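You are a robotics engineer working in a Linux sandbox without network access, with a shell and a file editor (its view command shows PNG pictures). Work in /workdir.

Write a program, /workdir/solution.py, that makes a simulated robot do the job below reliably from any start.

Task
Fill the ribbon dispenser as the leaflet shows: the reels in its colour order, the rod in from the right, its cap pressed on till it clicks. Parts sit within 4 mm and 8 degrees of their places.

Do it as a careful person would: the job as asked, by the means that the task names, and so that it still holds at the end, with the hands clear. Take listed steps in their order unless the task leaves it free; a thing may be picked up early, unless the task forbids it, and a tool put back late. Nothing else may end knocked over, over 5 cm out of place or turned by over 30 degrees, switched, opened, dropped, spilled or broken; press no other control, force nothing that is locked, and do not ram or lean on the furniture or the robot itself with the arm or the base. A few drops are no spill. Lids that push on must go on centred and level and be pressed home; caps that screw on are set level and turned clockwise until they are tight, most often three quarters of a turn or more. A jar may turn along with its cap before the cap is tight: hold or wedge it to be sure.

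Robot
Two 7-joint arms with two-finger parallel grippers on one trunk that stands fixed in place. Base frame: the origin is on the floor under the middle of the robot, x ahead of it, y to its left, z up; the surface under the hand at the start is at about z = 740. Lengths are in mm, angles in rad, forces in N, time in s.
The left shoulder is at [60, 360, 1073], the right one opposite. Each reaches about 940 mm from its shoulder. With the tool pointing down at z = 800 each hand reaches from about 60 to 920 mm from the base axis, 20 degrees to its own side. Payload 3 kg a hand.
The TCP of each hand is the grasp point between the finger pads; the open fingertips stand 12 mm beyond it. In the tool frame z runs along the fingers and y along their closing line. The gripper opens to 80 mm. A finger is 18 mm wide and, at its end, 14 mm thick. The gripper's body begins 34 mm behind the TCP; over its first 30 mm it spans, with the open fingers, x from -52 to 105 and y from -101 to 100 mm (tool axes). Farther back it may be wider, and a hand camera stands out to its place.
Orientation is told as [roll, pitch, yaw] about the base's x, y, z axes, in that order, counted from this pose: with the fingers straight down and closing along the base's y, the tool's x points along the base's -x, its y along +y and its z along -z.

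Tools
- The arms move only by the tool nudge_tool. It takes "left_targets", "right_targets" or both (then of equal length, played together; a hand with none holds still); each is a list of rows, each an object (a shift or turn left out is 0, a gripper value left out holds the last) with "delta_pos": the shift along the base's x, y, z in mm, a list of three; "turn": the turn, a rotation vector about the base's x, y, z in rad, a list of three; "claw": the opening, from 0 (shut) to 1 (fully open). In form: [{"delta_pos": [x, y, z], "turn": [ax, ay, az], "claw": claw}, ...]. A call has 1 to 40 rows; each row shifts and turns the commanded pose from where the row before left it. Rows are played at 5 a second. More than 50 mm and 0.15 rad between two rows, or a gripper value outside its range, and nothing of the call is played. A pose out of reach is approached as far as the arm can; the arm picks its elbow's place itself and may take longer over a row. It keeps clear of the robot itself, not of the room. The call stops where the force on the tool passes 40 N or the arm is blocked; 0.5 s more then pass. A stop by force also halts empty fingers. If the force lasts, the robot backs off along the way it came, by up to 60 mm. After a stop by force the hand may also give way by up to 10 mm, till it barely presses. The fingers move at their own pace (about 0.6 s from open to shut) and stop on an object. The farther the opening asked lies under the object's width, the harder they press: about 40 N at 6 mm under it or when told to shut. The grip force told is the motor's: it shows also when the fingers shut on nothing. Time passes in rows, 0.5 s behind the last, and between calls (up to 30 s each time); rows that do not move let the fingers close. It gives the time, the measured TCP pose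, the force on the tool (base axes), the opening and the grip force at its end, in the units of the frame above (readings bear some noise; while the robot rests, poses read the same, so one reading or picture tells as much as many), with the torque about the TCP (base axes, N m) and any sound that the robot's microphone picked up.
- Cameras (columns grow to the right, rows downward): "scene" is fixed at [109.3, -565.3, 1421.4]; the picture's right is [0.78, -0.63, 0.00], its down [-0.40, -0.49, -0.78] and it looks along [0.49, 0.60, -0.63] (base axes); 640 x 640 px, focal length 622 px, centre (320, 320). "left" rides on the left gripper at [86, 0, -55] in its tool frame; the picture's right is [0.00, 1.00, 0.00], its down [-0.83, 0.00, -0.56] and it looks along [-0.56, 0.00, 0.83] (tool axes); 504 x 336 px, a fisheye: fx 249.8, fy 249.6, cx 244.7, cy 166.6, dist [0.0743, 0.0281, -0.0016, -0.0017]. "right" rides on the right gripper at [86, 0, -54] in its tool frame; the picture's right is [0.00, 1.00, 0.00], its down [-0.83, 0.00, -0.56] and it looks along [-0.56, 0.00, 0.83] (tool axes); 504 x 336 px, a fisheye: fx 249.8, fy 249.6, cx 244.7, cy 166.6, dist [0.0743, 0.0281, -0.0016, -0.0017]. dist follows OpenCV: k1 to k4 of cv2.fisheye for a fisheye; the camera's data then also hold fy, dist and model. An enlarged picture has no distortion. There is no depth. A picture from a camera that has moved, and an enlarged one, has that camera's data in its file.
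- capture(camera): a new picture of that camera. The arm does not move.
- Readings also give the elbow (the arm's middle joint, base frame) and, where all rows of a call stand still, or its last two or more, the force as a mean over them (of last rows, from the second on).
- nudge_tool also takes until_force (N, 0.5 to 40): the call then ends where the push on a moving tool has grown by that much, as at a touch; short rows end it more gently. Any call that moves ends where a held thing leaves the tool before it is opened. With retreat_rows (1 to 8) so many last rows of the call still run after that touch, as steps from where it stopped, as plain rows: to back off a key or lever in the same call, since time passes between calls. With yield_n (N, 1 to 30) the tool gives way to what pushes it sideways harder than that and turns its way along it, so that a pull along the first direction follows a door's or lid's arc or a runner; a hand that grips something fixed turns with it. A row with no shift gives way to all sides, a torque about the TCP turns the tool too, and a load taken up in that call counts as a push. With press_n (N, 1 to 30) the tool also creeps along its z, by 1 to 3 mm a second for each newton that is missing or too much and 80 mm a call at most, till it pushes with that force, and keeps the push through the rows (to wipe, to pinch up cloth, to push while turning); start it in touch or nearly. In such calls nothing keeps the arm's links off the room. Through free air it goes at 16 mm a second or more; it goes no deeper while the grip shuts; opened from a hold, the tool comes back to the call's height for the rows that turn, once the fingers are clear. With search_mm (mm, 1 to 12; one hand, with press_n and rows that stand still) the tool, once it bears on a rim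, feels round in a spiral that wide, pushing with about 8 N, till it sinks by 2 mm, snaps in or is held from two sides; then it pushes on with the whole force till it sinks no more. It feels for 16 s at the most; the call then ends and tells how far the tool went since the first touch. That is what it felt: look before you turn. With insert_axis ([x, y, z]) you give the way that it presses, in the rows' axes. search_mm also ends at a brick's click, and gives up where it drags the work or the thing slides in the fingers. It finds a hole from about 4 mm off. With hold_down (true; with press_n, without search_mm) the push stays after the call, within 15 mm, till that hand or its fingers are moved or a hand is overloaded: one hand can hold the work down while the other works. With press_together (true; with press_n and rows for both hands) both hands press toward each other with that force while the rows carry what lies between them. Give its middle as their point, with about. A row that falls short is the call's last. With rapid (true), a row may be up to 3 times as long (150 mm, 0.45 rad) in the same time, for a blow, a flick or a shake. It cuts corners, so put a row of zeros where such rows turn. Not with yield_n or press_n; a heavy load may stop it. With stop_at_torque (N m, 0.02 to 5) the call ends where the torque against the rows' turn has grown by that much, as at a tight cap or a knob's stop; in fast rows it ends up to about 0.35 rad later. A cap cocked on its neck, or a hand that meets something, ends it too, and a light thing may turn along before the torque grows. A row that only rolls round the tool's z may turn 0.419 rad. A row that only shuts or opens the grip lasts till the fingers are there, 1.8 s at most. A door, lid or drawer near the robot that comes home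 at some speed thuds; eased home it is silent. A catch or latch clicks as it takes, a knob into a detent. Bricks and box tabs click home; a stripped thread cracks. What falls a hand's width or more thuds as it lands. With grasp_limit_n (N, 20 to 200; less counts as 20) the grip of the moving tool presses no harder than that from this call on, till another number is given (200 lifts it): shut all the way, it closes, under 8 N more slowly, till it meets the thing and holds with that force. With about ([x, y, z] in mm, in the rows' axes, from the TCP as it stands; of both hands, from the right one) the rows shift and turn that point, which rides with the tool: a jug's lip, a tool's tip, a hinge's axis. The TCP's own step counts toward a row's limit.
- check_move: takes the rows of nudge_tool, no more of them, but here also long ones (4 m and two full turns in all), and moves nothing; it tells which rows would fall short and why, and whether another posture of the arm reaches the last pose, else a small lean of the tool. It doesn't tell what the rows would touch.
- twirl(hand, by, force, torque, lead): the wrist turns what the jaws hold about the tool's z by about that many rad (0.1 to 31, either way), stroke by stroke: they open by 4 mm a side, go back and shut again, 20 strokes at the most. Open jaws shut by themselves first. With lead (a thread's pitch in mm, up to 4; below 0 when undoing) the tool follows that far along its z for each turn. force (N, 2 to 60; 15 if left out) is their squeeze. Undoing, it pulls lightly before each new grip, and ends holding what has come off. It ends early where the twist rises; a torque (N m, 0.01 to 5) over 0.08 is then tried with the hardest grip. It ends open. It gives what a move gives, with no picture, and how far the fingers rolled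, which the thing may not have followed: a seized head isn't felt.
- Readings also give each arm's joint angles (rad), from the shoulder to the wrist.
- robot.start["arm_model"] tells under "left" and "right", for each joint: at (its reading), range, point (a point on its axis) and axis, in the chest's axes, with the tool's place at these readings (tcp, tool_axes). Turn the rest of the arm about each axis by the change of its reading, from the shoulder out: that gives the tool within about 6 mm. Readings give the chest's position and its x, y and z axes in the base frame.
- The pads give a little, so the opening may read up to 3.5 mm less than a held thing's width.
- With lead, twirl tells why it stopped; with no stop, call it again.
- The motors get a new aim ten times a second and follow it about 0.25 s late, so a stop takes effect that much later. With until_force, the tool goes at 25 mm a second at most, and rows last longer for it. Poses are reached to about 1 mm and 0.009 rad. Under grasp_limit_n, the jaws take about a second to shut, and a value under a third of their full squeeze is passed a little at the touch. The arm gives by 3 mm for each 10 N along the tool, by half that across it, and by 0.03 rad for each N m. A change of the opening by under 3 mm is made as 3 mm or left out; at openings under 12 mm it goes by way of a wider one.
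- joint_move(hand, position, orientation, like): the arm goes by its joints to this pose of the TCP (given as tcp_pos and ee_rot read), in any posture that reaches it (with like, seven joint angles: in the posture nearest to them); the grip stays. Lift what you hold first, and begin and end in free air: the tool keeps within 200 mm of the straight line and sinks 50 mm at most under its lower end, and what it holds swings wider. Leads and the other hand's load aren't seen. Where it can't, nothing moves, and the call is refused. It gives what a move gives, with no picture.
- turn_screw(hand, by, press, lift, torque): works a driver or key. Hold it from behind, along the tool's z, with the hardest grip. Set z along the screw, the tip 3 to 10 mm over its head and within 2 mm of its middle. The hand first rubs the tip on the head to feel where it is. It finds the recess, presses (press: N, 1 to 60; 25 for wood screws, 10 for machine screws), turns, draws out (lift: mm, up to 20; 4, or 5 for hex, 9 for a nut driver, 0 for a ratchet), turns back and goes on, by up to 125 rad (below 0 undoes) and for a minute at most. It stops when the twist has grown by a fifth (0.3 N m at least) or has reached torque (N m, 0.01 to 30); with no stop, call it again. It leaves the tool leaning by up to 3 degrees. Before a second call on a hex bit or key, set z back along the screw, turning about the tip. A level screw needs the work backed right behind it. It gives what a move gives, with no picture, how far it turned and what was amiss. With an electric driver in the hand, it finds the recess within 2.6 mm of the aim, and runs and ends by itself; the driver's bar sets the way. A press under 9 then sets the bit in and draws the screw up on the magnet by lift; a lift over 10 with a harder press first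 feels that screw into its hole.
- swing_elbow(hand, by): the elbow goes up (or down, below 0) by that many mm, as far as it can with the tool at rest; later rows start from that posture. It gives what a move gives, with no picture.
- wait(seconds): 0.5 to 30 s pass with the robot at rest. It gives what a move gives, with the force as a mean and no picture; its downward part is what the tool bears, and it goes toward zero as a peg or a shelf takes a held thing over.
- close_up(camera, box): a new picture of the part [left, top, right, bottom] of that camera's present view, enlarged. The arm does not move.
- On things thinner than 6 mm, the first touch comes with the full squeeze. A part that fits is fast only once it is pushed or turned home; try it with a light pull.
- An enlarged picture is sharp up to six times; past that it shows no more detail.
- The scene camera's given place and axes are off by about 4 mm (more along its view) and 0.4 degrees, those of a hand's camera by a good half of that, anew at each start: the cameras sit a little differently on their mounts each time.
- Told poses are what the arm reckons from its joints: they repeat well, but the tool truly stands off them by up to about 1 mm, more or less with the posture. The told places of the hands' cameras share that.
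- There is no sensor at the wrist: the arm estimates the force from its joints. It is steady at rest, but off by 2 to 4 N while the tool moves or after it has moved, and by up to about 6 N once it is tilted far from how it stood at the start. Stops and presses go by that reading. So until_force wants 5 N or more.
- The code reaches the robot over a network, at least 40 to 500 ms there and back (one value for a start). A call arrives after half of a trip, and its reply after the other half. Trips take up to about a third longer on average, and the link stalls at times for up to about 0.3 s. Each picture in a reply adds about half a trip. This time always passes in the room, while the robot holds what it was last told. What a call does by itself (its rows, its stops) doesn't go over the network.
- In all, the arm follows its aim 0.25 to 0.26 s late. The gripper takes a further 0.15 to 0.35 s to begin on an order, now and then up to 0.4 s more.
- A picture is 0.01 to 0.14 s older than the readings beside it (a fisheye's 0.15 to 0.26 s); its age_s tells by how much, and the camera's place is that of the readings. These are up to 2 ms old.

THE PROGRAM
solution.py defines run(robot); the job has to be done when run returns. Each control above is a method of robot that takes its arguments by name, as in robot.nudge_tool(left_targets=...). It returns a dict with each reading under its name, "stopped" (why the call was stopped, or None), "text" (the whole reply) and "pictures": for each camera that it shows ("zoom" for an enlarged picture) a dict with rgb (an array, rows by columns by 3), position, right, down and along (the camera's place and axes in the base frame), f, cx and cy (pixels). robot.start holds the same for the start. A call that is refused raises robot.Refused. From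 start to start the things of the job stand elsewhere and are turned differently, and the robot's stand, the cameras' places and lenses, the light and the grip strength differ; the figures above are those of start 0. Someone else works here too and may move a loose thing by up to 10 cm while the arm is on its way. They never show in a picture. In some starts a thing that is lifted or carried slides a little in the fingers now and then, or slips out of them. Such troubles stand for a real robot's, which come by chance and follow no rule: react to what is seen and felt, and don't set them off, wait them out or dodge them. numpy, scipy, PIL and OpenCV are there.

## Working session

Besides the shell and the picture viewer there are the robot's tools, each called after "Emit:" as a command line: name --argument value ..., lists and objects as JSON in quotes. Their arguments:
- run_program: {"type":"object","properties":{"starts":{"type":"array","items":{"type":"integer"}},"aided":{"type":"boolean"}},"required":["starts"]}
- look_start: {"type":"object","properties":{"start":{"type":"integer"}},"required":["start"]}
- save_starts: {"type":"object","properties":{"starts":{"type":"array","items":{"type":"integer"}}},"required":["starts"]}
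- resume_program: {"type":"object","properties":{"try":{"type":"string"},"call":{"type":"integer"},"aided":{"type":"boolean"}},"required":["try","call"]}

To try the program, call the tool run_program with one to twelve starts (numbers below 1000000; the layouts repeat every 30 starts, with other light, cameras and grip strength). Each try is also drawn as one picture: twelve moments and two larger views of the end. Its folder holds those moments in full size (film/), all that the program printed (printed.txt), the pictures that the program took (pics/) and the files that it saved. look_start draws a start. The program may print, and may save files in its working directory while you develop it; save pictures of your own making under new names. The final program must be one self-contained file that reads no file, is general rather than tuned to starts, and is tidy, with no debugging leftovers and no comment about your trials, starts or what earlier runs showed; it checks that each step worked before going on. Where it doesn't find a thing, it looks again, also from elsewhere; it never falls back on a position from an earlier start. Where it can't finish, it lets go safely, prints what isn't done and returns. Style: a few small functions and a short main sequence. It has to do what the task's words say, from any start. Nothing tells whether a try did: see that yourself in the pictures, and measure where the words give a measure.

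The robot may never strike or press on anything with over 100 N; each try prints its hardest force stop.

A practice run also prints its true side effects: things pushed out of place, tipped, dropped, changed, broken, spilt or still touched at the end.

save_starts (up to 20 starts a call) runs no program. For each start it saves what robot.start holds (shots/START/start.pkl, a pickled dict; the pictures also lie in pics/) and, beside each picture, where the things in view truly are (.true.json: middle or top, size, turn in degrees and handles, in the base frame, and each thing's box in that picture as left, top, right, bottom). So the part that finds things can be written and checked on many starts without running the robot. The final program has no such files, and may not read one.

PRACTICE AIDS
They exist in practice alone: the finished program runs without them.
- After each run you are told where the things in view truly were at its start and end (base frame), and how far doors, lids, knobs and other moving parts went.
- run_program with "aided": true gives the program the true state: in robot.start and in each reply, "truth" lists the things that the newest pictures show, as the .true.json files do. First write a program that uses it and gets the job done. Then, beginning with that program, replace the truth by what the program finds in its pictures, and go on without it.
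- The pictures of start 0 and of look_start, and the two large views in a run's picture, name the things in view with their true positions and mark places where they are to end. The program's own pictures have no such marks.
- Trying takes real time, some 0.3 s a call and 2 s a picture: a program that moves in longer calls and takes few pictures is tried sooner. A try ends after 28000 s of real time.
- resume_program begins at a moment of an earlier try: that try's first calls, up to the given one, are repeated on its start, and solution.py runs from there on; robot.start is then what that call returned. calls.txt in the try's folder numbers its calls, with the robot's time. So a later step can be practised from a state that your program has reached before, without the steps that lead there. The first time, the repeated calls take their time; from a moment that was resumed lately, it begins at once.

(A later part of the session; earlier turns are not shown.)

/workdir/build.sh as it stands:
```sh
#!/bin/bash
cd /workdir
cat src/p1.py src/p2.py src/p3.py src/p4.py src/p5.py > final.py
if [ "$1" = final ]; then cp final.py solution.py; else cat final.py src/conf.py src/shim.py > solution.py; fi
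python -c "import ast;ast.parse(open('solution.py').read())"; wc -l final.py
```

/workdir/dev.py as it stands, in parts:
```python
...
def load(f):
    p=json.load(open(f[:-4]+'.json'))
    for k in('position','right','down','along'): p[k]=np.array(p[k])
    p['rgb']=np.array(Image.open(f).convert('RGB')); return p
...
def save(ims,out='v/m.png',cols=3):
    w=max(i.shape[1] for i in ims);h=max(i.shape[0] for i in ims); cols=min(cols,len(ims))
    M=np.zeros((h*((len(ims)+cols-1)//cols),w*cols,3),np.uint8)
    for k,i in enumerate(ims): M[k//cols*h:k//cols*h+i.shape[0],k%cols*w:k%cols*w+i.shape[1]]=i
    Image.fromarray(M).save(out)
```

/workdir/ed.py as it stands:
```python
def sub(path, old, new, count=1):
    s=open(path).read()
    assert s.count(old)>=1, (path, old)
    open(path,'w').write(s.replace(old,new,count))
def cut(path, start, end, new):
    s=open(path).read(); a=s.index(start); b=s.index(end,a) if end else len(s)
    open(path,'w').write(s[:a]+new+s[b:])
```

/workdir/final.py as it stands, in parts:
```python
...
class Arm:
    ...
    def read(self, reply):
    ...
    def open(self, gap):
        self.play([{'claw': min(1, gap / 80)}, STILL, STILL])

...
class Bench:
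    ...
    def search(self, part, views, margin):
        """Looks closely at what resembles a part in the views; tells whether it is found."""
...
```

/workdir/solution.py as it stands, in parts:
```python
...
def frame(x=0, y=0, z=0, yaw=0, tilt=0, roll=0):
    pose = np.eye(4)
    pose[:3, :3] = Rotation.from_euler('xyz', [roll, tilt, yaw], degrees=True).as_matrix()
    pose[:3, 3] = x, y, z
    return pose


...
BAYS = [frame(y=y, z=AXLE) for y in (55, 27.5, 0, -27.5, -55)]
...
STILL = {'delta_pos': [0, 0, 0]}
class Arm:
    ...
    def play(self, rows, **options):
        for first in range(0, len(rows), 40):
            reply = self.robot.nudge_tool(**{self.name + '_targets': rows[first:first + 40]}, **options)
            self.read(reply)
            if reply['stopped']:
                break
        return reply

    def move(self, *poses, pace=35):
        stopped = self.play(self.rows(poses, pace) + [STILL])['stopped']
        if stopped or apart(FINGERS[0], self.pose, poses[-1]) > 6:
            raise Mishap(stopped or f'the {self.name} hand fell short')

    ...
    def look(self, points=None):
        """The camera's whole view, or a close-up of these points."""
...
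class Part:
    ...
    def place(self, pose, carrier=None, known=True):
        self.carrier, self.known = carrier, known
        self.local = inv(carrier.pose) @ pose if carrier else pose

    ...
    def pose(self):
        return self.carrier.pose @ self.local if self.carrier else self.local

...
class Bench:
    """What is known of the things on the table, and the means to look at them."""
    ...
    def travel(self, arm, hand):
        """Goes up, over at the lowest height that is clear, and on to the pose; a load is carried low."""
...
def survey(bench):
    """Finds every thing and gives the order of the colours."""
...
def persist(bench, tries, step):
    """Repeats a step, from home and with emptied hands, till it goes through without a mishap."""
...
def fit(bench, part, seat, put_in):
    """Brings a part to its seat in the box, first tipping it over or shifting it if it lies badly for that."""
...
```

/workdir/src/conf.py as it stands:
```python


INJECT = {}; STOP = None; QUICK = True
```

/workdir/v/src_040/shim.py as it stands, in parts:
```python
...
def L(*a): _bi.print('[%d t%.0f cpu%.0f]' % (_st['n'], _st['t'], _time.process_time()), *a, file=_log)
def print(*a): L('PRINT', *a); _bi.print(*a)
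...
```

Emit:
run_program --starts '[440,441,442,443,444,445,446,447,448,449,453,451]'

```text
start 440: the program ran to its end; ended at 1073 s after 645 calls; force stops 0; side effects: none; picture: runs/045_start440/film.png
truly, at the start (base frame, mm): divider middle [535.0, 205.0, 771.0], turned -90.0 degrees; divider middle [535.0, 163.0, 771.0], turned -90.0 degrees; divider middle [535.0, 121.0, 771.0], turned -90.0 degrees; divider middle [535.0, 79.0, 771.0], turned -90.0 degrees; ribbon reel middle [735.0, -345.0, 758.0], turned -90.0 degrees; ribbon reel middle [752.0, 93.0, 758.0], turned 127.0 degrees; ribbon reel middle [615.0, 204.0, 758.0], turned 6.0 degrees; ribbon reel middle [731.0, -222.0, 758.0], turned 84.0 degrees; ribbon reel middle [776.0, 211.0, 757.0], turned 93.0 degrees; wooden rod middle [535.0, -273.0, 764.0], turned -85.0 degrees; end cap middle [499.0, -96.0, 757.0], turned -25.0 degrees; ribbon dispenser middle [660.0, -75.0, 775.0], turned -90.0 degrees; ribbon dispenser board middle [620.0, -75.0, 752.0], turned -90.0 degrees; ribbon dispenser leaflet middle [937.0, -126.0, 873.0], turned -97.0 degrees
truly, at the end (base frame, mm): divider middle [662.0, -117.0, 777.0], turned -90.0 degrees; divider middle [662.0, -90.0, 777.0], turned -90.0 degrees; divider middle [662.0, -62.0, 777.0], turned -90.0 degrees; divider middle [662.0, -34.0, 777.0], turned -90.0 degrees; ribbon reel middle [663.0, -21.0, 782.0], turned -180.0 degrees; ribbon reel middle [660.0, -48.0, 782.0], turned -180.0 degrees; ribbon reel middle [662.0, -75.0, 782.0], turned 180.0 degrees; ribbon reel middle [663.0, -103.0, 782.0], turned 0.0 degrees; ribbon reel middle [661.0, -130.0, 782.0], turned 179.0 degrees; wooden rod middle [662.0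, -79.0, 781.0], turned -180.0 degrees; end cap middle [662.0, 9.0, 781.0], turned 0.0 degrees
Mishap: the yellow reel slipped from the fingers
Mishap: the green reel slipped from the fingers
The dispenser is filled: red, yellow, green, blue, pink

start 441: the program ran to its end; ended at 886 s after 567 calls; force stops 0; side effects: none; picture: runs/045_start441/film.png
truly, at the start (base frame, mm): divider middle [485.0, 205.0, 771.0], turned -90.0 degrees; divider middle [485.0, 163.0, 771.0], turned -90.0 degrees; divider middle [485.0, 121.0, 771.0], turned -90.0 degrees; divider middle [485.0, 79.0, 771.0], turned -90.0 degrees; ribbon reel middle [741.0, -342.0, 755.0], turned 160.0 degrees; ribbon reel middle [688.0, 69.0, 758.0], turned 78.0 degrees; ribbon reel middle [596.0, 284.0, 756.0], turned -92.0 degrees; ribbon reel middle [639.0, -262.0, 758.0], turned -117.0 degrees; ribbon reel middle [675.0, 195.0, 758.0], turned -90.0 degrees; wooden rod middle [485.0, -273.0, 764.0], turned -86.0 degrees; end cap middle [448.0, -36.0, 757.0], turned -90.0 degrees; ribbon dispenser middle [610.0, -75.0, 775.0], turned -90.0 degrees; ribbon dispenser leaflet middle [866.0, -61.0, 873.0], turned -94.0 degrees; ribbon dispenser board middle [570.0, -75.0, 752.0], turned -90.0 degrees
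truly, at the end (base frame, mm): divider middle [610.0, -114.0, 777.0], turned -90.0 degrees; divider middle [610.0, -86.0, 777.0], turned -90.0 degrees; divider middle [610.0, -59.0, 777.0], turned -90.0 degrees; divider middle [610.0, -31.0, 777.0], turned -90.0 degrees; ribbon reel middle [609.0, -16.0, 782.0], turned 0.0 degrees; ribbon reel middle [611.0, -45.0, 782.0], turned 179.0 degrees; ribbon reel middle [612.0, -73.0, 782.0], turned 180.0 degrees; ribbon reel middle [610.0, -100.0, 782.0], turned -180.0 degrees; ribbon reel middle [611.0, -127.0, 782.0], turned 0.0 degrees; wooden rod middle [610.0, -76.0, 781.0], turned 0.0 degrees; end cap middle [611.0, 12.0, 781.0], turned 0.0 degrees
The dispenser is filled: red, yellow, green, blue, pink

start 442: the program ran to its end; ended at 902 s after 556 calls; force stops 0; side effects: none; picture: runs/045_start442/film.png
truly, at the start (base frame, mm): divider middle [585.0, 305.0, 771.0], turned -90.0 degrees; divider middle [585.0, 263.0, 771.0], turned -90.0 degrees; divider middle [585.0, 221.0, 771.0], turned -90.0 degrees; divider middle [585.0, 179.0, 771.0], turned -90.0 degrees; ribbon reel middle [753.0, -243.0, 758.0], turned 24.0 degrees; ribbon reel middle [751.0, 189.0, 758.0], turned 167.0 degrees; ribbon reel middle [630.0, 371.0, 758.0], turned 20.0 degrees; ribbon reel middle [770.0, -153.0, 758.0], turned -57.0 degrees; ribbon reel middle [775.0, 295.0, 758.0], turned -90.0 degrees; wooden rod middle [585.0, -173.0, 764.0], turned -87.0 degrees; end cap middle [522.0, 38.0, 757.0], turned 129.0 degrees; ribbon dispenser middle [710.0, 25.0, 775.0], turned -90.0 degrees; ribbon dispenser board middle [670.0, 25.0, 752.0], turned -90.0 degrees
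truly, at the end (base frame, mm): divider middle [712.0, -20.0, 777.0], turned -90.0 degrees; divider middle [713.0, 8.0, 777.0], turned -90.0 degrees; divider middle [712.0, 35.0, 777.0], turned -90.0 degrees; divider middle [712.0, 63.0, 777.0], turned -90.0 degrees; ribbon reel middle [713.0, 77.0, 782.0], turned 0.0 degrees; ribbon reel middle [714.0, 49.0, 782.0], turned 0.0 degrees; ribbon reel middle [714.0, 20.0, 782.0], turned 0.0 degrees; ribbon reel middle [713.0, -6.0, 782.0], turned 180.0 degrees; ribbon reel middle [711.0, -34.0, 782.0], turned -1.0 degrees; wooden rod middle [712.0, 18.0, 781.0], turned 65.0 degrees; end cap middle [713.0, 106.0, 781.0], turned 180.0 degrees
The dispenser is filled: red, yellow, green, blue, pink

start 443: the program ran to its end; ended at 1092 s after 562 calls; force stops 0; side effects: none; picture: runs/045_start443/film.png
truly, at the start (base frame, mm): divider middle [435.0, 255.0, 771.0], turned -90.0 degrees; divider middle [435.0, 213.0, 771.0], turned -90.0 degrees; divider middle [435.0, 171.0, 771.0], turned -90.0 degrees; divider middle [435.0, 129.0, 771.0], turned -90.0 degrees; ribbon reel middle [635.0, -295.0, 758.0], turned -90.0 degrees; ribbon reel middle [650.0, 119.0, 758.0], turned -30.0 degrees; ribbon reel middle [535.0, 279.0, 758.0], turned 170.0 degrees; ribbon reel middle [608.0, -168.0, 758.0], turned 145.0 degrees; ribbon reel middle [658.0, 304.0, 758.0], turned 36.0 degrees; wooden rod middle [435.0, -223.0, 764.0], turned -86.0 degrees; end cap middle [408.0, -30.0, 757.0], turned 150.0 degrees; ribbon dispenser middle [560.0, -25.0, 775.0], turned -90.0 degrees; ribbon dispenser board middle [520.0, -25.0, 752.0], turned -90.0 degrees; ribbon dispenser leaflet middle [830.0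, -57.0, 873.0], turned -94.0 degrees
truly, at the end (base frame, mm): divider middle [561.0, -67.0, 777.0], turned -90.0 degrees; divider middle [562.0, -39.0, 777.0], turned -90.0 degrees; divider middle [561.0, -12.0, 777.0], turned -90.0 degrees; divider middle [562.0, 16.0, 777.0], turned -90.0 degrees; ribbon reel middle [559.0, 30.0, 782.0], turned -179.0 degrees; ribbon reel middle [560.0, 2.0, 782.0], turned 0.0 degrees; ribbon reel middle [562.0, -25.0, 782.0], turned -180.0 degrees; ribbon reel middle [560.0, -52.0, 782.0], turned 1.0 degrees; ribbon reel middle [562.0, -80.0, 782.0], turned 180.0 degrees; wooden rod middle [562.0, -29.0, 781.0], turned 0.0 degrees; end cap middle [561.0, 59.0, 781.0], turned -180.0 degrees
The dispenser is filled: red, yellow, green, blue, pink

start 444: the program ran to its end; ended at 869 s after 566 calls; force stops 0; side effects: none; picture: runs/045_start444/film.png
truly, at the start (base frame, mm): divider middle [485.0, 205.0, 771.0], turned -90.0 degrees; divider middle [485.0, 163.0, 771.0], turned -90.0 degrees; divider middle [485.0, 121.0, 771.0], turned -90.0 degrees; divider middle [485.0, 79.0, 771.0], turned -90.0 degrees; ribbon reel middle [657.0, -340.0, 758.0], turned 180.0 degrees; ribbon reel middle [686.0, 71.0, 758.0], turned 75.0 degrees; ribbon reel middle [589.0, 227.0, 758.0], turned 67.0 degrees; ribbon reel middle [664.0, -216.0, 758.0], turned 160.0 degrees; ribbon reel middle [713.0, 241.0, 758.0], turned 87.0 degrees; wooden rod middle [485.0, -273.0, 764.0], turned -86.0 degrees; end cap middle [455.0, 36.0, 757.0], turned 116.0 degrees; ribbon dispenser middle [610.0, -75.0, 775.0], turned -90.0 degrees; ribbon dispenser board middle [570.0, -75.0, 752.0], turned -90.0 degrees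; ribbon dispenser leaflet middle [863.0, -156.0, 873.0], turned -91.0 degrees
truly, at the end (base frame, mm): divider middle [611.0, -116.0, 777.0], turned -90.0 degrees; divider middle [611.0, -89.0, 777.0], turned -90.0 degrees; divider middle [610.0, -61.0, 777.0], turned -90.0 degrees; divider middle [611.0, -33.0, 777.0], turned -90.0 degrees; ribbon reel middle [612.0, -20.0, 782.0], turned 0.0 degrees; ribbon reel middle [610.0, -47.0, 782.0], turned 180.0 degrees; ribbon reel middle [609.0, -77.0, 782.0], turned -180.0 degrees; ribbon reel middle [612.0, -103.0, 782.0], turned 0.0 degrees; ribbon reel middle [611.0, -130.0, 782.0], turned -180.0 degrees; wooden rod middle [611.0, -79.0, 781.0], turned 67.0 degrees; end cap middle [611.0, 9.0, 781.0], turned -180.0 degrees
The dispenser is filled: red, yellow, green, blue, pink

start 445: the program ran to its end; ended at 1082 s after 562 calls; force stops 0; side effects: none; picture: runs/045_start445/film.png
truly, at the start (base frame, mm): divider middle [585.0, 305.0, 771.0], turned -90.0 degrees; divider middle [585.0, 263.0, 771.0], turned -90.0 degrees; divider middle [585.0, 221.0, 771.0], turned -90.0 degrees; divider middle [585.0, 179.0, 771.0], turned -90.0 degrees; ribbon reel middle [815.0, -240.0, 758.0], turned 3.0 degrees; ribbon reel middle [775.0, 195.0, 758.0], turned -90.0 degrees; ribbon reel middle [700.0, 329.0, 758.0], turned -91.0 degrees; ribbon reel middle [810.0, -62.0, 758.0], turned -83.0 degrees; ribbon reel middle [822.0, 380.0, 756.0], turned -168.0 degrees; wooden rod middle [585.0, -173.0, 764.0], turned -85.0 degrees; end cap middle [543.0, 67.0, 757.0], turned 33.0 degrees; ribbon dispenser board middle [670.0, 25.0, 752.0], turned -90.0 degrees; ribbon dispenser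 middle [710.0, 25.0, 775.0], turned -90.0 degrees
truly, at the end (base frame, mm): divider middle [710.0, -13.0, 777.0], turned -90.0 degrees; divider middle [710.0, 14.0, 777.0], turned -90.0 degrees; divider middle [710.0, 42.0, 777.0], turned -90.0 degrees; divider middle [710.0, 69.0, 777.0], turned -90.0 degrees; ribbon reel middle [709.0, 84.0, 782.0], turned 1.0 degrees; ribbon reel middle [709.0, 57.0, 782.0], turned 0.0 degrees; ribbon reel middle [711.0, 28.0, 782.0], turned 0.0 degrees; ribbon reel middle [710.0, 0.0, 782.0], turned 180.0 degrees; ribbon reel middle [711.0, -27.0, 782.0], turned 180.0 degrees; wooden rod middle [710.0, 25.0, 781.0], turned 1.0 degrees; end cap middle [709.0, 112.0, 781.0], turned -180.0 degrees
The dispenser is filled: red, yellow, green, blue, pink

start 446: the program ran to its end; ended at 862 s after 555 calls; force stops 0; side effects: none; picture: runs/045_start446/film.png
truly, at the start (base frame, mm): divider middle [585.0, 355.0, 771.0], turned -90.0 degrees; divider middle [585.0, 313.0, 771.0], turned -90.0 degrees; divider middle [585.0, 271.0, 771.0], turned -90.0 degrees; divider middle [585.0, 229.0, 771.0], turned -90.0 degrees; ribbon reel middle [859.0, -178.0, 750.0], turned 7.0 degrees; ribbon reel middle [802.0, 200.0, 758.0], turned -163.0 degrees; ribbon reel middle [667.0, 407.0, 758.0], turned -173.0 degrees; ribbon reel middle [780.0, -57.0, 758.0], turned 101.0 degrees; ribbon reel middle [766.0, 408.0, 758.0], turned 141.0 degrees; wooden rod middle [585.0, -123.0, 764.0], turned -87.0 degrees; end cap middle [593.0, 169.0, 757.0], turned 150.0 degrees; ribbon dispenser middle [710.0, 75.0, 775.0], turned -90.0 degrees; ribbon dispenser board middle [670.0, 75.0, 752.0], turned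 -90.0 degrees
truly, at the end (base frame, mm): divider middle [711.0, 34.0, 777.0], turned -89.0 degrees; divider middle [711.0, 62.0, 777.0], turned -90.0 degrees; divider middle [711.0, 90.0, 777.0], turned -90.0 degrees; divider middle [711.0, 117.0, 777.0], turned -89.0 degrees; ribbon reel middle [710.0, 131.0, 782.0], turned 1.0 degrees; ribbon reel middle [712.0, 103.0, 782.0], turned 0.0 degrees; ribbon reel middle [712.0, 76.0, 782.0], turned -179.0 degrees; ribbon reel middle [710.0, 48.0, 782.0], turned 1.0 degrees; ribbon reel middle [710.0, 20.0, 782.0], turned 0.0 degrees; wooden rod middle [711.0, 73.0, 781.0], turned 0.0 degrees; end cap middle [711.0, 160.0, 781.0], turned -180.0 degrees
The dispenser is filled: red, yellow, green, blue, pink

start 447: the program ran to its end; ended at 2357 s after 1235 calls; force stops 0; side effects: ribbons gold on the floor; picture: runs/045_start447/film.png
truly, at the start (base frame, mm): divider middle [435.0, 355.0, 771.0], turned -90.0 degrees; divider middle [435.0, 313.0, 771.0], turned -90.0 degrees; divider middle [435.0, 271.0, 771.0], turned -90.0 degrees; divider middle [435.0, 229.0, 771.0], turned -90.0 degrees; ribbon reel middle [685.0, -188.0, 755.0], turned 179.0 degrees; ribbon reel middle [630.0, 207.0, 758.0], turned 47.0 degrees; ribbon reel middle [535.0, 335.0, 758.0], turned -90.0 degrees; ribbon reel middle [613.0, -90.0, 758.0], turned -11.0 degrees; ribbon reel middle [622.0, 364.0, 758.0], turned -150.0 degrees; wooden rod middle [435.0, -123.0, 764.0], turned -86.0 degrees; end cap middle [490.0, -32.0, 757.0], turned 53.0 degrees; ribbon dispenser middle [560.0, 75.0, 775.0], turned -90.0 degrees; ribbon dispenser board middle [520.0, 75.0, 752.0], turned -90.0 degrees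; ribbon dispenser leaflet middle [818.0, 201.0, 873.0], turned -97.0 degrees
truly, at the end (base frame, mm): divider middle [560.0, 33.0, 777.0], turned -90.0 degrees; divider middle [560.0, 60.0, 777.0], turned -90.0 degrees; divider middle [560.0, 88.0, 777.0], turned -90.0 degrees; divider middle [560.0, 115.0, 777.0], turned -90.0 degrees; ribbon reel middle [561.0, 129.0, 782.0], turned 180.0 degrees; ribbon reel middle [522.0, -61.0, 28.0], turned -14.0 degrees; ribbon reel middle [535.0, 335.0, 758.0], turned -90.0 degrees; ribbon reel middle [613.0, -90.0, 758.0], turned -11.0 degrees; ribbon reel middle [622.0, 364.0, 758.0], turned -150.0 degrees; wooden rod middle [435.0, -124.0, 764.0], turned -86.0 degrees; end cap middle [490.0, -32.0, 757.0], turned 53.0 degrees; ribbon dispenser leaflet middle [818.0, 201.0, 873.0], turned -97.0 degrees
Mishap: the yellow reel slipped from the fingers
Mishap: the yellow reel cannot be found
Mishap: the yellow reel cannot be found
Mishap: the yellow reel cannot be found
Mishap: the yellow reel cannot be found
Mishap: the yellow reel cannot be found
Mishap: the yellow reel cannot be found
Mishap: the yellow reel cannot be found
Mishap: the yellow reel cannot be found
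Mishap: the yellow reel cannot be found
Not done: yellow reel, green reel, blue reel, pink reel, rod, cap

start 448: the program ran to its end; ended at 996 s after 606 calls; force stops 0; side effects: none; picture: runs/045_start448/film.png
truly, at the start (base frame, mm): divider middle [385.0, 155.0, 771.0], turned -90.0 degrees; divider middle [385.0, 113.0, 771.0], turned -90.0 degrees; divider middle [385.0, 71.0, 771.0], turned -90.0 degrees; divider middle [385.0, 29.0, 771.0], turned -90.0 degrees; ribbon reel middle [546.0, -394.0, 758.0], turned 140.0 degrees; ribbon reel middle [556.0, 23.0, 758.0], turned 140.0 degrees; ribbon reel middle [492.0, 200.0, 758.0], turned 136.0 degrees; ribbon reel middle [585.0, -295.0, 758.0], turned -90.0 degrees; ribbon reel middle [616.0, 168.0, 758.0], turned 28.0 degrees; wooden rod middle [385.0, -323.0, 764.0], turned -86.0 degrees; end cap middle [385.0, -35.0, 757.0], turned -76.0 degrees; ribbon dispenser leaflet middle [772.0, -118.0, 873.0], turned -81.0 degrees; ribbon dispenser middle [510.0, -125.0, 775.0], turned -90.0 degrees; ribbon dispenser board middle [470.0, -125.0, 752.0], turned -90.0 degrees
truly, at the end (base frame, mm): divider middle [510.0, -167.0, 777.0], turned -90.0 degrees; divider middle [510.0, -140.0, 777.0], turned -91.0 degrees; divider middle [510.0, -112.0, 777.0], turned -90.0 degrees; divider middle [510.0, -85.0, 777.0], turned -90.0 degrees; ribbon reel middle [512.0, -72.0, 782.0], turned -1.0 degrees; ribbon reel middle [510.0, -98.0, 782.0], turned 0.0 degrees; ribbon reel middle [512.0, -125.0, 782.0], turned 179.0 degrees; ribbon reel middle [511.0, -153.0, 782.0], turned 179.0 degrees; ribbon reel middle [510.0, -181.0, 782.0], turned 179.0 degrees; wooden rod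 middle [510.0, -129.0, 781.0], turned 64.0 degrees; end cap middle [511.0, -41.0, 781.0], turned 0.0 degrees
Mishap: the fingers missed the cap
The dispenser is filled: red, yellow, green, blue, pink

start 449: the program ran to its end; ended at 1003 s after 554 calls; force stops 0; side effects: none; picture: runs/045_start449/film.png
truly, at the start (base frame, mm): divider middle [585.0, 305.0, 771.0], turned -90.0 degrees; divider middle [585.0, 263.0, 771.0], turned -90.0 degrees; divider middle [585.0, 221.0, 771.0], turned -90.0 degrees; divider middle [585.0, 179.0, 771.0], turned -90.0 degrees; ribbon reel middle [815.0, -235.0, 758.0], turned 73.0 degrees; ribbon reel middle [754.0, 204.0, 758.0], turned 50.0 degrees; ribbon reel middle [685.0, 285.0, 758.0], turned -90.0 degrees; ribbon reel middle [805.0, -86.0, 758.0], turned 162.0 degrees; ribbon reel middle [735.0, 386.0, 756.0], turned 125.0 degrees; wooden rod middle [585.0, -173.0, 764.0], turned -86.0 degrees; end cap middle [546.0, 8.0, 757.0], turned -107.0 degrees; ribbon dispenser middle [710.0, 25.0, 775.0], turned -90.0 degrees; ribbon dispenser board middle [670.0, 25.0, 752.0], turned -90.0 degrees
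truly, at the end (base frame, mm): divider middle [712.0, -13.0, 777.0], turned -90.0 degrees; divider middle [712.0, 15.0, 777.0], turned -90.0 degrees; divider middle [712.0, 42.0, 777.0], turned -90.0 degrees; divider middle [712.0, 70.0, 777.0], turned -90.0 degrees; ribbon reel middle [713.0, 84.0, 782.0], turned 0.0 degrees; ribbon reel middle [713.0, 56.0, 782.0], turned -180.0 degrees; ribbon reel middle [712.0, 28.0, 782.0], turned 0.0 degrees; ribbon reel middle [713.0, 2.0, 782.0], turned 0.0 degrees; ribbon reel middle [712.0, -25.0, 782.0], turned -180.0 degrees; wooden rod middle [712.0, 26.0, 781.0], turned 13.0 degrees; end cap middle [711.0, 113.0, 781.0], turned 0.0 degrees
The dispenser is filled: red, yellow, green, blue, pink

start 453: the program ran to its end; ended at 1080 s after 558 calls; force stops 0; side effects: none; picture: runs/045_start453/film.png
truly, at the start (base frame, mm): divider middle [585.0, 255.0, 771.0], turned -90.0 degrees; divider middle [585.0, 213.0, 771.0], turned -90.0 degrees; divider middle [585.0, 171.0, 771.0], turned -90.0 degrees; divider middle [585.0, 129.0, 771.0], turned -90.0 degrees; ribbon reel middle [785.0, -295.0, 758.0], turned -90.0 degrees; ribbon reel middle [754.0, 155.0, 758.0], turned 103.0 degrees; ribbon reel middle [701.0, 332.0, 757.0], turned -95.0 degrees; ribbon reel middle [756.0, -187.0, 758.0], turned -122.0 degrees; ribbon reel middle [815.0, 278.0, 758.0], turned 95.0 degrees; wooden rod middle [585.0, -223.0, 764.0], turned -86.0 degrees; end cap middle [552.0, 52.0, 757.0], turned 130.0 degrees; ribbon dispenser board middle [670.0, -25.0, 752.0], turned -90.0 degrees; ribbon dispenser middle [710.0, -25.0, 775.0], turned -90.0 degrees
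truly, at the end (base frame, mm): divider middle [712.0, -66.0, 777.0], turned -91.0 degrees; divider middle [712.0, -38.0, 777.0], turned -91.0 degrees; divider middle [713.0, -11.0, 777.0], turned -91.0 degrees; divider middle [713.0, 17.0, 777.0], turned -91.0 degrees; ribbon reel middle [712.0, 30.0, 782.0], turned 179.0 degrees; ribbon reel middle [711.0, 2.0, 782.0], turned 179.0 degrees; ribbon reel middle [711.0, -24.0, 782.0], turned 180.0 degrees; ribbon reel middle [711.0, -51.0, 782.0], turned 179.0 degrees; ribbon reel middle [712.0, -80.0, 782.0], turned 179.0 degrees; wooden rod middle [713.0, -28.0, 781.0], turned 73.0 degrees; end cap middle [714.0, 60.0, 781.0], turned 179.0 degrees
The dispenser is filled: red, yellow, green, blue, pink

start 451: the program ran to its end; ended at 929 s after 554 calls; force stops 0; side effects: none; picture: runs/045_start451/film.png
truly, at the start (base frame, mm): divider middle [485.0, 355.0, 771.0], turned -90.0 degrees; divider middle [485.0, 313.0, 771.0], turned -90.0 degrees; divider middle [485.0, 271.0, 771.0], turned -90.0 degrees; divider middle [485.0, 229.0, 771.0], turned -90.0 degrees; ribbon reel middle [646.0, -183.0, 758.0], turned 111.0 degrees; ribbon reel middle [681.0, 266.0, 758.0], turned -109.0 degrees; ribbon reel middle [549.0, 420.0, 758.0], turned 140.0 degrees; ribbon reel middle [642.0, -84.0, 758.0], turned 56.0 degrees; ribbon reel middle [682.0, 358.0, 758.0], turned -151.0 degrees; wooden rod middle [485.0, -123.0, 764.0], turned -87.0 degrees; end cap middle [466.0, 96.0, 757.0], turned -112.0 degrees; ribbon dispenser board middle [570.0, 75.0, 752.0], turned -90.0 degrees; ribbon dispenser middle [610.0, 75.0, 775.0], turned -90.0 degrees
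truly, at the end (base frame, mm): divider middle [612.0, 35.0, 777.0], turned -89.0 degrees; divider middle [612.0, 62.0, 777.0], turned -89.0 degrees; divider middle [611.0, 90.0, 777.0], turned -89.0 degrees; divider middle [611.0, 117.0, 777.0], turned -89.0 degrees; ribbon reel middle [610.0, 131.0, 782.0], turned 1.0 degrees; ribbon reel middle [612.0, 102.0, 782.0], turned 1.0 degrees; ribbon reel middle [612.0, 76.0, 782.0], turned 1.0 degrees; ribbon reel middle [611.0, 48.0, 782.0], turned 1.0 degrees; ribbon reel middle [610.0, 21.0, 782.0], turned 0.0 degrees; wooden rod middle [611.0, 73.0, 781.0], turned 1.0 degrees; end cap middle [610.0, 161.0, 781.0], turned 1.0 degrees
The dispenser is filled: red, yellow, green, blue, pink
```

```bash
cd /workdir && python3 - <<'E'
import glob,json
from PIL import Image, ImageDraw
d='runs/045_start447'
P=sorted(glob.glob(d+'/pics/*.png'),key=lambda p:int(p.split('/')[-1].split('_')[0]))
calls=[l.split() for l in open(d+'/calls.txt')]
pc=[c for c in calls if c[-1] in('capture','close_up')]
P=[p for p in P if '/000_' not in p]
k=[i for i,p in enumerate(P) if i>30 and 'zoom' not in p][0]
sel=list(range(k-9,k+7)); n=8; w=200
M=Image.new('RGB',(n*w,2*w))
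for j,i in enumerate(sel):
    im=Image.open(P[i]).convert('RGB'); im.thumbnail((w,w)); ImageDraw.Draw(im).text((3,3),'call '+pc[i][0],fill=(255,255,0)); M.paste(im,((j%n)*w,(j//n)*w))
    print(pc[i][:2],json.load(open(P[i][:-3]+'json'))['position'],end='; ')
M.save('v/m2.png')
a=int(pc[k-4][0]);b=int(pc[k][0]); print(); print(' '.join(f'{c[0]}:{c[1]}:{c[-1][:5]}' for c in calls[a-2:b]))
E
```

```text
['241', '440.9'] [450.5, 128.8, 890.2]; ['242', '441.4'] [450.5, 128.8, 890.3]; ['248', '453.9'] [450.7, 94.3, 898.5]; ['249', '454.4'] [450.7, 94.3, 898.5]; ['255', '469.1'] [630.3, 102.2, 834.3]; ['264', '488.2'] [588.0, 211.5, 900.4]; ['269', '496.9'] [584.5, 208.7, 941.6]; ['273', '505.4'] [508.6, 241.7, 921.9]; ['289', '536.8'] [500.0, 73.3, 941.6]; ['292', '542.5'] [431.6, 267.9, 931.0]; ['295', '546.7'] [392.7, 170.7, 980.2]; ['298', '551.1'] [303.0, 100.9, 930.0]; ['303', '562.4'] [464.2, 101.6, 1006.7]; ['306', '567.2'] [392.8, 31.6, 980.2]; ['309', '574.0'] [431.3, -66.3, 930.3]; ['310', '592.9'] [431.3, -66.4, 930.3]; 
263:487.8:nudge 264:488.2:close 265:489.8:nudge 266:493.4:nudge 267:495.0:nudge 268:496.6:nudge 269:496.9:close 270:497.4:check 271:503.3:nudge 272:505.1:nudge 273:505.4:close 274:507.1:nudge 275:508.5:nudge 276:509.9:nudge 277:511.3:nudge 278:514.8:nudge 279:516.2:nudge 280:518.2:nudge 281:521.1:nudge 282:522.8:nudge 283:525.0:nudge 284:527.8:joint 285:529.3:nudge 286:530.3:joint 287:530.6:check 288:536.5:nudge 289:536.8:close 290:537.3:check 291:542.1:nudge 292:542.5:captu
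```

View /workdir/v/m2.png

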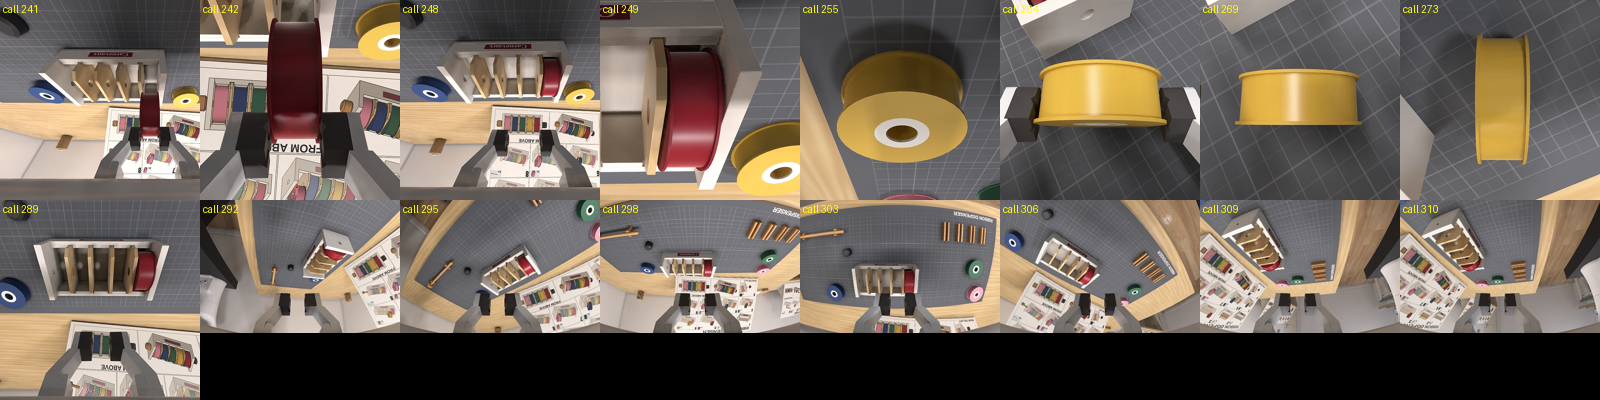

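```bash
cd /workdir && cat > roll.py <<'E'
"""how far a part lay from the hand after each practice drop"""
import sys,glob,re,pickle,numpy as np
for d in sorted(sum((glob.glob(f'runs/{r}_start*') for r in sys.argv[1:]),[])):
    try: L=open(d+'/log.txt').read().split('\n')
    except OSError: continue
    for i,l in enumerate(L):
        m=re.search(r'INJECT (.*) row (\d+) of (\d+) hand in box frame \[(.*?)\]',l)
        if not m or 'divider' in m[1] or 'rod' in m[1]: continue
        h=np.array(m[4].split(),float)
        box=[re.search(r'dispenser white q .*? at \[(.*?)\]',x) for x in L[:i] if 'watch' in x and ' ok ' in x]; box=np.array([b for b in box if b][-1][1].split(),float)
        took=[x for x in L[:i] if 'took' in x][-1]; gap=float(re.search(r'gap (\S+)',took)[1])
        end=None
        for x in L[i:]:
            if 'cannot be found' in x: break
            if 'PLAN' in x:
                end=np.array(re.search(r'hand \[(.*?)\]',x)[1].split(),float)[:2]-box[:2]; break
            if 'SEATED' in x: end=h[:2]; break
        print(d[5:],m[1][:6],'edge' if gap<30 else 'wide',f'{m[2]}/{m[3]}',h.round(0),'LOST' if end is None else (end-h[:2]).round(0))
E
python3 roll.py '03*' '04*' | grep -v " cap " | tail -40; python3 roll.py '041' 
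```

```text
032_start123 red re wide 18/29 [  25. -265.   53.] [-9. 25.]
032_start126 red re wide 7/23 [  33. -267.   52.] [-10.   7.]
032_start132 red re edge 3/18 [ -10. -193.  129.] [ 18. -62.]
032_start134 green  edge 5/9 [ -0.  -0. 122.] LOST
032_start141 yellow wide 5/25 [ 47. 144.  54.] [9. 1.]
032_start149 red re wide 22/29 [   7. -253.   52.] [3. 2.]
039_start213 yellow wide 17/33 [  9. 187.  53.] [-15. -13.]
039_start213 blue r edge 5/9 [-10. -27. 121.] [ 10. -18.]
039_start251 green  wide 16/23 [-15. 263.  53.] [-3. -7.]
039_start265 yellow edge 0/9 [-66.  29. 131.] [-19.  -1.]
039_start265 green  edge 12/16 [-27. 279. 117.] [ 6. 14.]
041_start304 cap edge 0/27 [-168.  -50.   65.] [-1.  6.]
041_start332 cap edge 18/30 [-76. 129.  55.] [-2.  2.]
041_start335 cap edge 21/28 [-79. 132.  66.] [-6. -2.]
041_start338 cap edge 2/9 [ -0. 114.  60.] [ 8. -4.]
041_start341 cap edge 5/28 [-115.  -10.   54.] [-14. -24.]
041_start344 cap edge 2/9 [ -1. 112.  60.] [-24.  13.]
041_start347 cap edge 6/27 [-120.  104.   54.] [-18. -10.]
```

```bash
cd /workdir && cp solution.py v/solution_045.py && ./build.sh && cat >> solution.py <<'E'

class _Done(Exception): pass
def _exp(robot):
    bench = Bench(robot); survey(bench); part = bench.reels['yellow']
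    for pace, height in ((35, 60), (14, 60), (35, 25), (14, 25), (22, 60), (8, 60), (35, 60), (14, 60)):
        def put_in(bench, arm, seat):
            a = min((bench.box.pose @ frame(-80, 60 + 2.5 * pace, 28 + height, yaw=y) @ inv(part.local) for y in (90, -90)), key=arm.strain)
            bench.travel(arm, a)
            rows = [{'delta_pos': [0, -pace, 0]} for _ in range(5)]; rows[2]['claw'] = (arm.gap + 10) / 80
            arm.held = None; arm.play(rows + [STILL]); robot.wait(seconds=4)
            arm.move(frame(z=120) @ arm.pose); arm.look()
            T = [np.array(t['centre']) - bench.box.pose[:3, 3] - (-80, 60, 0) for t in _st['truth'] if t['name'] == 'ribbon reel']
            L('ROLL', pace, height, min(T, key=lambda c: abs(c[0]) * 3 + abs(c[1] + 50) * .3 + abs(c[2] - 28)))
            part.place(bench.box.pose @ frame(-80, 40, 28), known=False); raise _Done
        try: persist(bench, 2, lambda: fit(bench, part, BAYS[1], put_in))
        except _Done: pass
        except Mishap: return
_run = _exp
E
python3 -c "import ast;ast.parse(open('solution.py').read())"
```

```text
1271 final.py
```

Emit:
run_program --starts '[2,8]' --aided true

```text
start 2: the program ran to its end; ended at 1001 s after 482 calls; force stops 0; side effects: none; picture: runs/046_start2/film.png
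truly, at the start (base frame, mm): divider middle [535.0, 305.0, 771.0], turned -90.0 degrees; divider middle [535.0, 263.0, 771.0], turned -90.0 degrees; divider middle [535.0, 221.0, 771.0], turned -90.0 degrees; divider middle [535.0, 179.0, 771.0], turned -90.0 degrees; ribbon reel middle [735.0, -245.0, 758.0], turned -90.0 degrees; ribbon reel middle [727.0, 281.0, 758.0], turned 73.0 degrees; ribbon reel middle [654.0, 373.0, 758.0], turned 113.0 degrees; ribbon reel middle [699.0, -160.0, 758.0], turned 178.0 degrees; ribbon reel middle [747.0, 369.0, 758.0], turned 18.0 degrees; wooden rod middle [535.0, -173.0, 764.0], turned -86.0 degrees; end cap middle [598.0, 140.0, 757.0], turned -74.0 degrees; ribbon dispenser board middle [620.0, 25.0, 752.0], turned -90.0 degrees; ribbon dispenser middle [660.0, 25.0, 775.0], turned -90.0 degrees
truly, at the end (base frame, mm): divider middle [535.0, 305.0, 771.0], turned -90.0 degrees; divider middle [535.0, 263.0, 771.0], turned -90.0 degrees; divider middle [535.0, 221.0, 771.0], turned -90.0 degrees; divider middle [535.0, 179.0, 771.0], turned -90.0 degrees; ribbon reel middle [735.0, -245.0, 758.0], turned -90.0 degrees; ribbon reel middle [581.0, 74.0, 776.0], turned -90.0 degrees; ribbon reel middle [654.0, 373.0, 758.0], turned 113.0 degrees; ribbon reel middle [699.0, -160.0, 758.0], turned 178.0 degrees; ribbon reel middle [747.0, 369.0, 758.0], turned 18.0 degrees; wooden rod middle [535.0, -173.0, 764.0], turned -87.0 degrees; end cap middle [598.0, 140.0, 757.0], turned -74.0 degrees; ribbon dispenser middle [660.0, 25.0, 775.0], turned -90.0 degrees; ribbon dispenser board middle [620.0, 25.0, 752.0], turned -90.0 degrees; ribbon dispenser leaflet middle [915.0, 99.0, 873.0], turned -89.0 degrees
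Mishap: the fingers missed the yellow reel

start 8: the program ran to its end; ended at 1024 s after 478 calls; force stops 0; side effects: none; picture: runs/046_start8/film.png
truly, at the start (base frame, mm): divider middle [435.0, 155.0, 771.0], turned -90.0 degrees; divider middle [435.0, 113.0, 771.0], turned -90.0 degrees; divider middle [435.0, 71.0, 771.0], turned -90.0 degrees; divider middle [435.0, 29.0, 771.0], turned -90.0 degrees; ribbon reel middle [654.0, -369.0, 758.0], turned 94.0 degrees; ribbon reel middle [643.0, 57.0, 758.0], turned 74.0 degrees; ribbon reel middle [528.0, 155.0, 758.0], turned -25.0 degrees; ribbon reel middle [635.0, -295.0, 758.0], turned -90.0 degrees; ribbon reel middle [634.0, 187.0, 758.0], turned 82.0 degrees; wooden rod middle [435.0, -323.0, 764.0], turned -85.0 degrees; end cap middle [483.0, -6.0, 757.0], turned 82.0 degrees; ribbon dispenser middle [560.0, -125.0, 775.0], turned -90.0 degrees; ribbon dispenser leaflet middle [825.0, -172.0, 873.0], turned -96.0 degrees; ribbon dispenser board middle [520.0, -125.0, 752.0], turned -90.0 degrees
truly, at the end (base frame, mm): divider middle [435.0, 155.0, 771.0], turned -90.0 degrees; divider middle [435.0, 113.0, 771.0], turned -90.0 degrees; divider middle [435.0, 71.0, 771.0], turned -90.0 degrees; divider middle [435.0, 29.0, 771.0], turned -90.0 degrees; ribbon reel middle [654.0, -369.0, 758.0], turned 94.0 degrees; ribbon reel middle [479.0, -82.0, 776.0], turned -90.0 degrees; ribbon reel middle [528.0, 155.0, 758.0], turned -25.0 degrees; ribbon reel middle [635.0, -295.0, 758.0], turned -90.0 degrees; ribbon reel middle [634.0, 187.0, 758.0], turned 82.0 degrees; wooden rod middle [435.0, -323.0, 764.0], turned -87.0 degrees; end cap middle [483.0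, -6.0, 757.0], turned 82.0 degrees; ribbon dispenser middle [560.0, -125.0, 775.0], turned -90.0 degrees; ribbon dispenser board middle [520.0, -125.0, 752.0], turned -90.0 degrees; ribbon dispenser leaflet middle [825.0, -172.0, 873.0], turned -96.0 degrees
```

```bash
cd /workdir && cp v/solution_045.py solution.py && grep -H "ROLL\|Traceback\|Error" runs/046_*/log.txt | cut -c6-120
```

```text
046_start2/log.txt:[195 t363 cpu40] ROLL 35 60 [  0.6 -80.5  27.8]
046_start2/log.txt:[238 t462 cpu60] ROLL 14 60 [ -0.6 -24.5  27.5]
046_start2/log.txt:[280 t564 cpu80] ROLL 35 25 [ -1.1 -74.5  27.8]
046_start2/log.txt:[317 t646 cpu100] ROLL 14 25 [  0.7 -34.4  27.7]
046_start2/log.txt:[359 t733 cpu117] ROLL 22 60 [  0.5 -34.5  27.6]
046_start2/log.txt:[402 t822 cpu135] ROLL 8 60 [-0.4 -9.2 27.5]
046_start2/log.txt:[442 t913 cpu155] ROLL 35 60 [  0.6 -59.3  27.5]
046_start2/log.txt:[482 t1000 cpu175] ROLL 14 60 [  1.8 -11.5  27.6]
046_start8/log.txt:[148 t258 cpu17] ROLL 35 60 [  0.5 -81.6  28. ]
046_start8/log.txt:[189 t361 cpu37] ROLL 14 60 [ -0.6 -14.3  27.6]
046_start8/log.txt:[232 t465 cpu57] ROLL 35 25 [  1.7 -78.7  28. ]
046_start8/log.txt:[273 t561 cpu77] ROLL 14 25 [ -1.5 -11.9  28. ]
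046_start8/log.txt:[315 t655 cpu96] ROLL 22 60 [ -3.3 -24.8  27.6]
046_start8/log.txt:[358 t757 cpu115] ROLL 8 60 [ 20.5 -14.   23.9]
046_start8/log.txt:[437 t927 cpu135] ROLL 35 60 [ -2.6 -72.8  27.8]
046_start8/log.txt:[478 t1024 cpu154] ROLL 14 60 [ -1.5 -16.9  27.9]
```

```bash
cd /workdir && grep -ln "def move(self" src/p?.py && python3 - <<'E'
import glob
from ed import sub
f=[f for f in glob.glob('src/p?.py') if 'def move(self' in open(f).read()][0]
sub(f,'''    def move(self, *poses, pace=35):
        stopped = self.play(self.rows(poses, pace) + [STILL])['stopped']
''','''    def move(self, *poses, pace=35):
        """Goes through the poses; gently with a load, which would roll far if it fell at speed."""
        stopped = self.play(self.rows(poses, min(pace, 15) if self.held else pace) + [STILL])['stopped']
''')
E
./build.sh final && diff v/solution_045.py solution.py; md5sum solution.py; awk 'length>120' solution.py | wc -l; grep -c "shim\|INJECT\|truth\|_exp" solution.py
```

```text
src/p3.py
1272 final.py
555c555,556
<         stopped = self.play(self.rows(poses, pace) + [STILL])['stopped']
---
>         """Goes through the poses; gently with a load, which would roll far if it fell at speed."""
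>         stopped = self.play(self.rows(poses, min(pace, 15) if self.held else pace) + [STILL])['stopped']
12d58eb4716fc995091c3fc10a683037  solution.py
0
0
```

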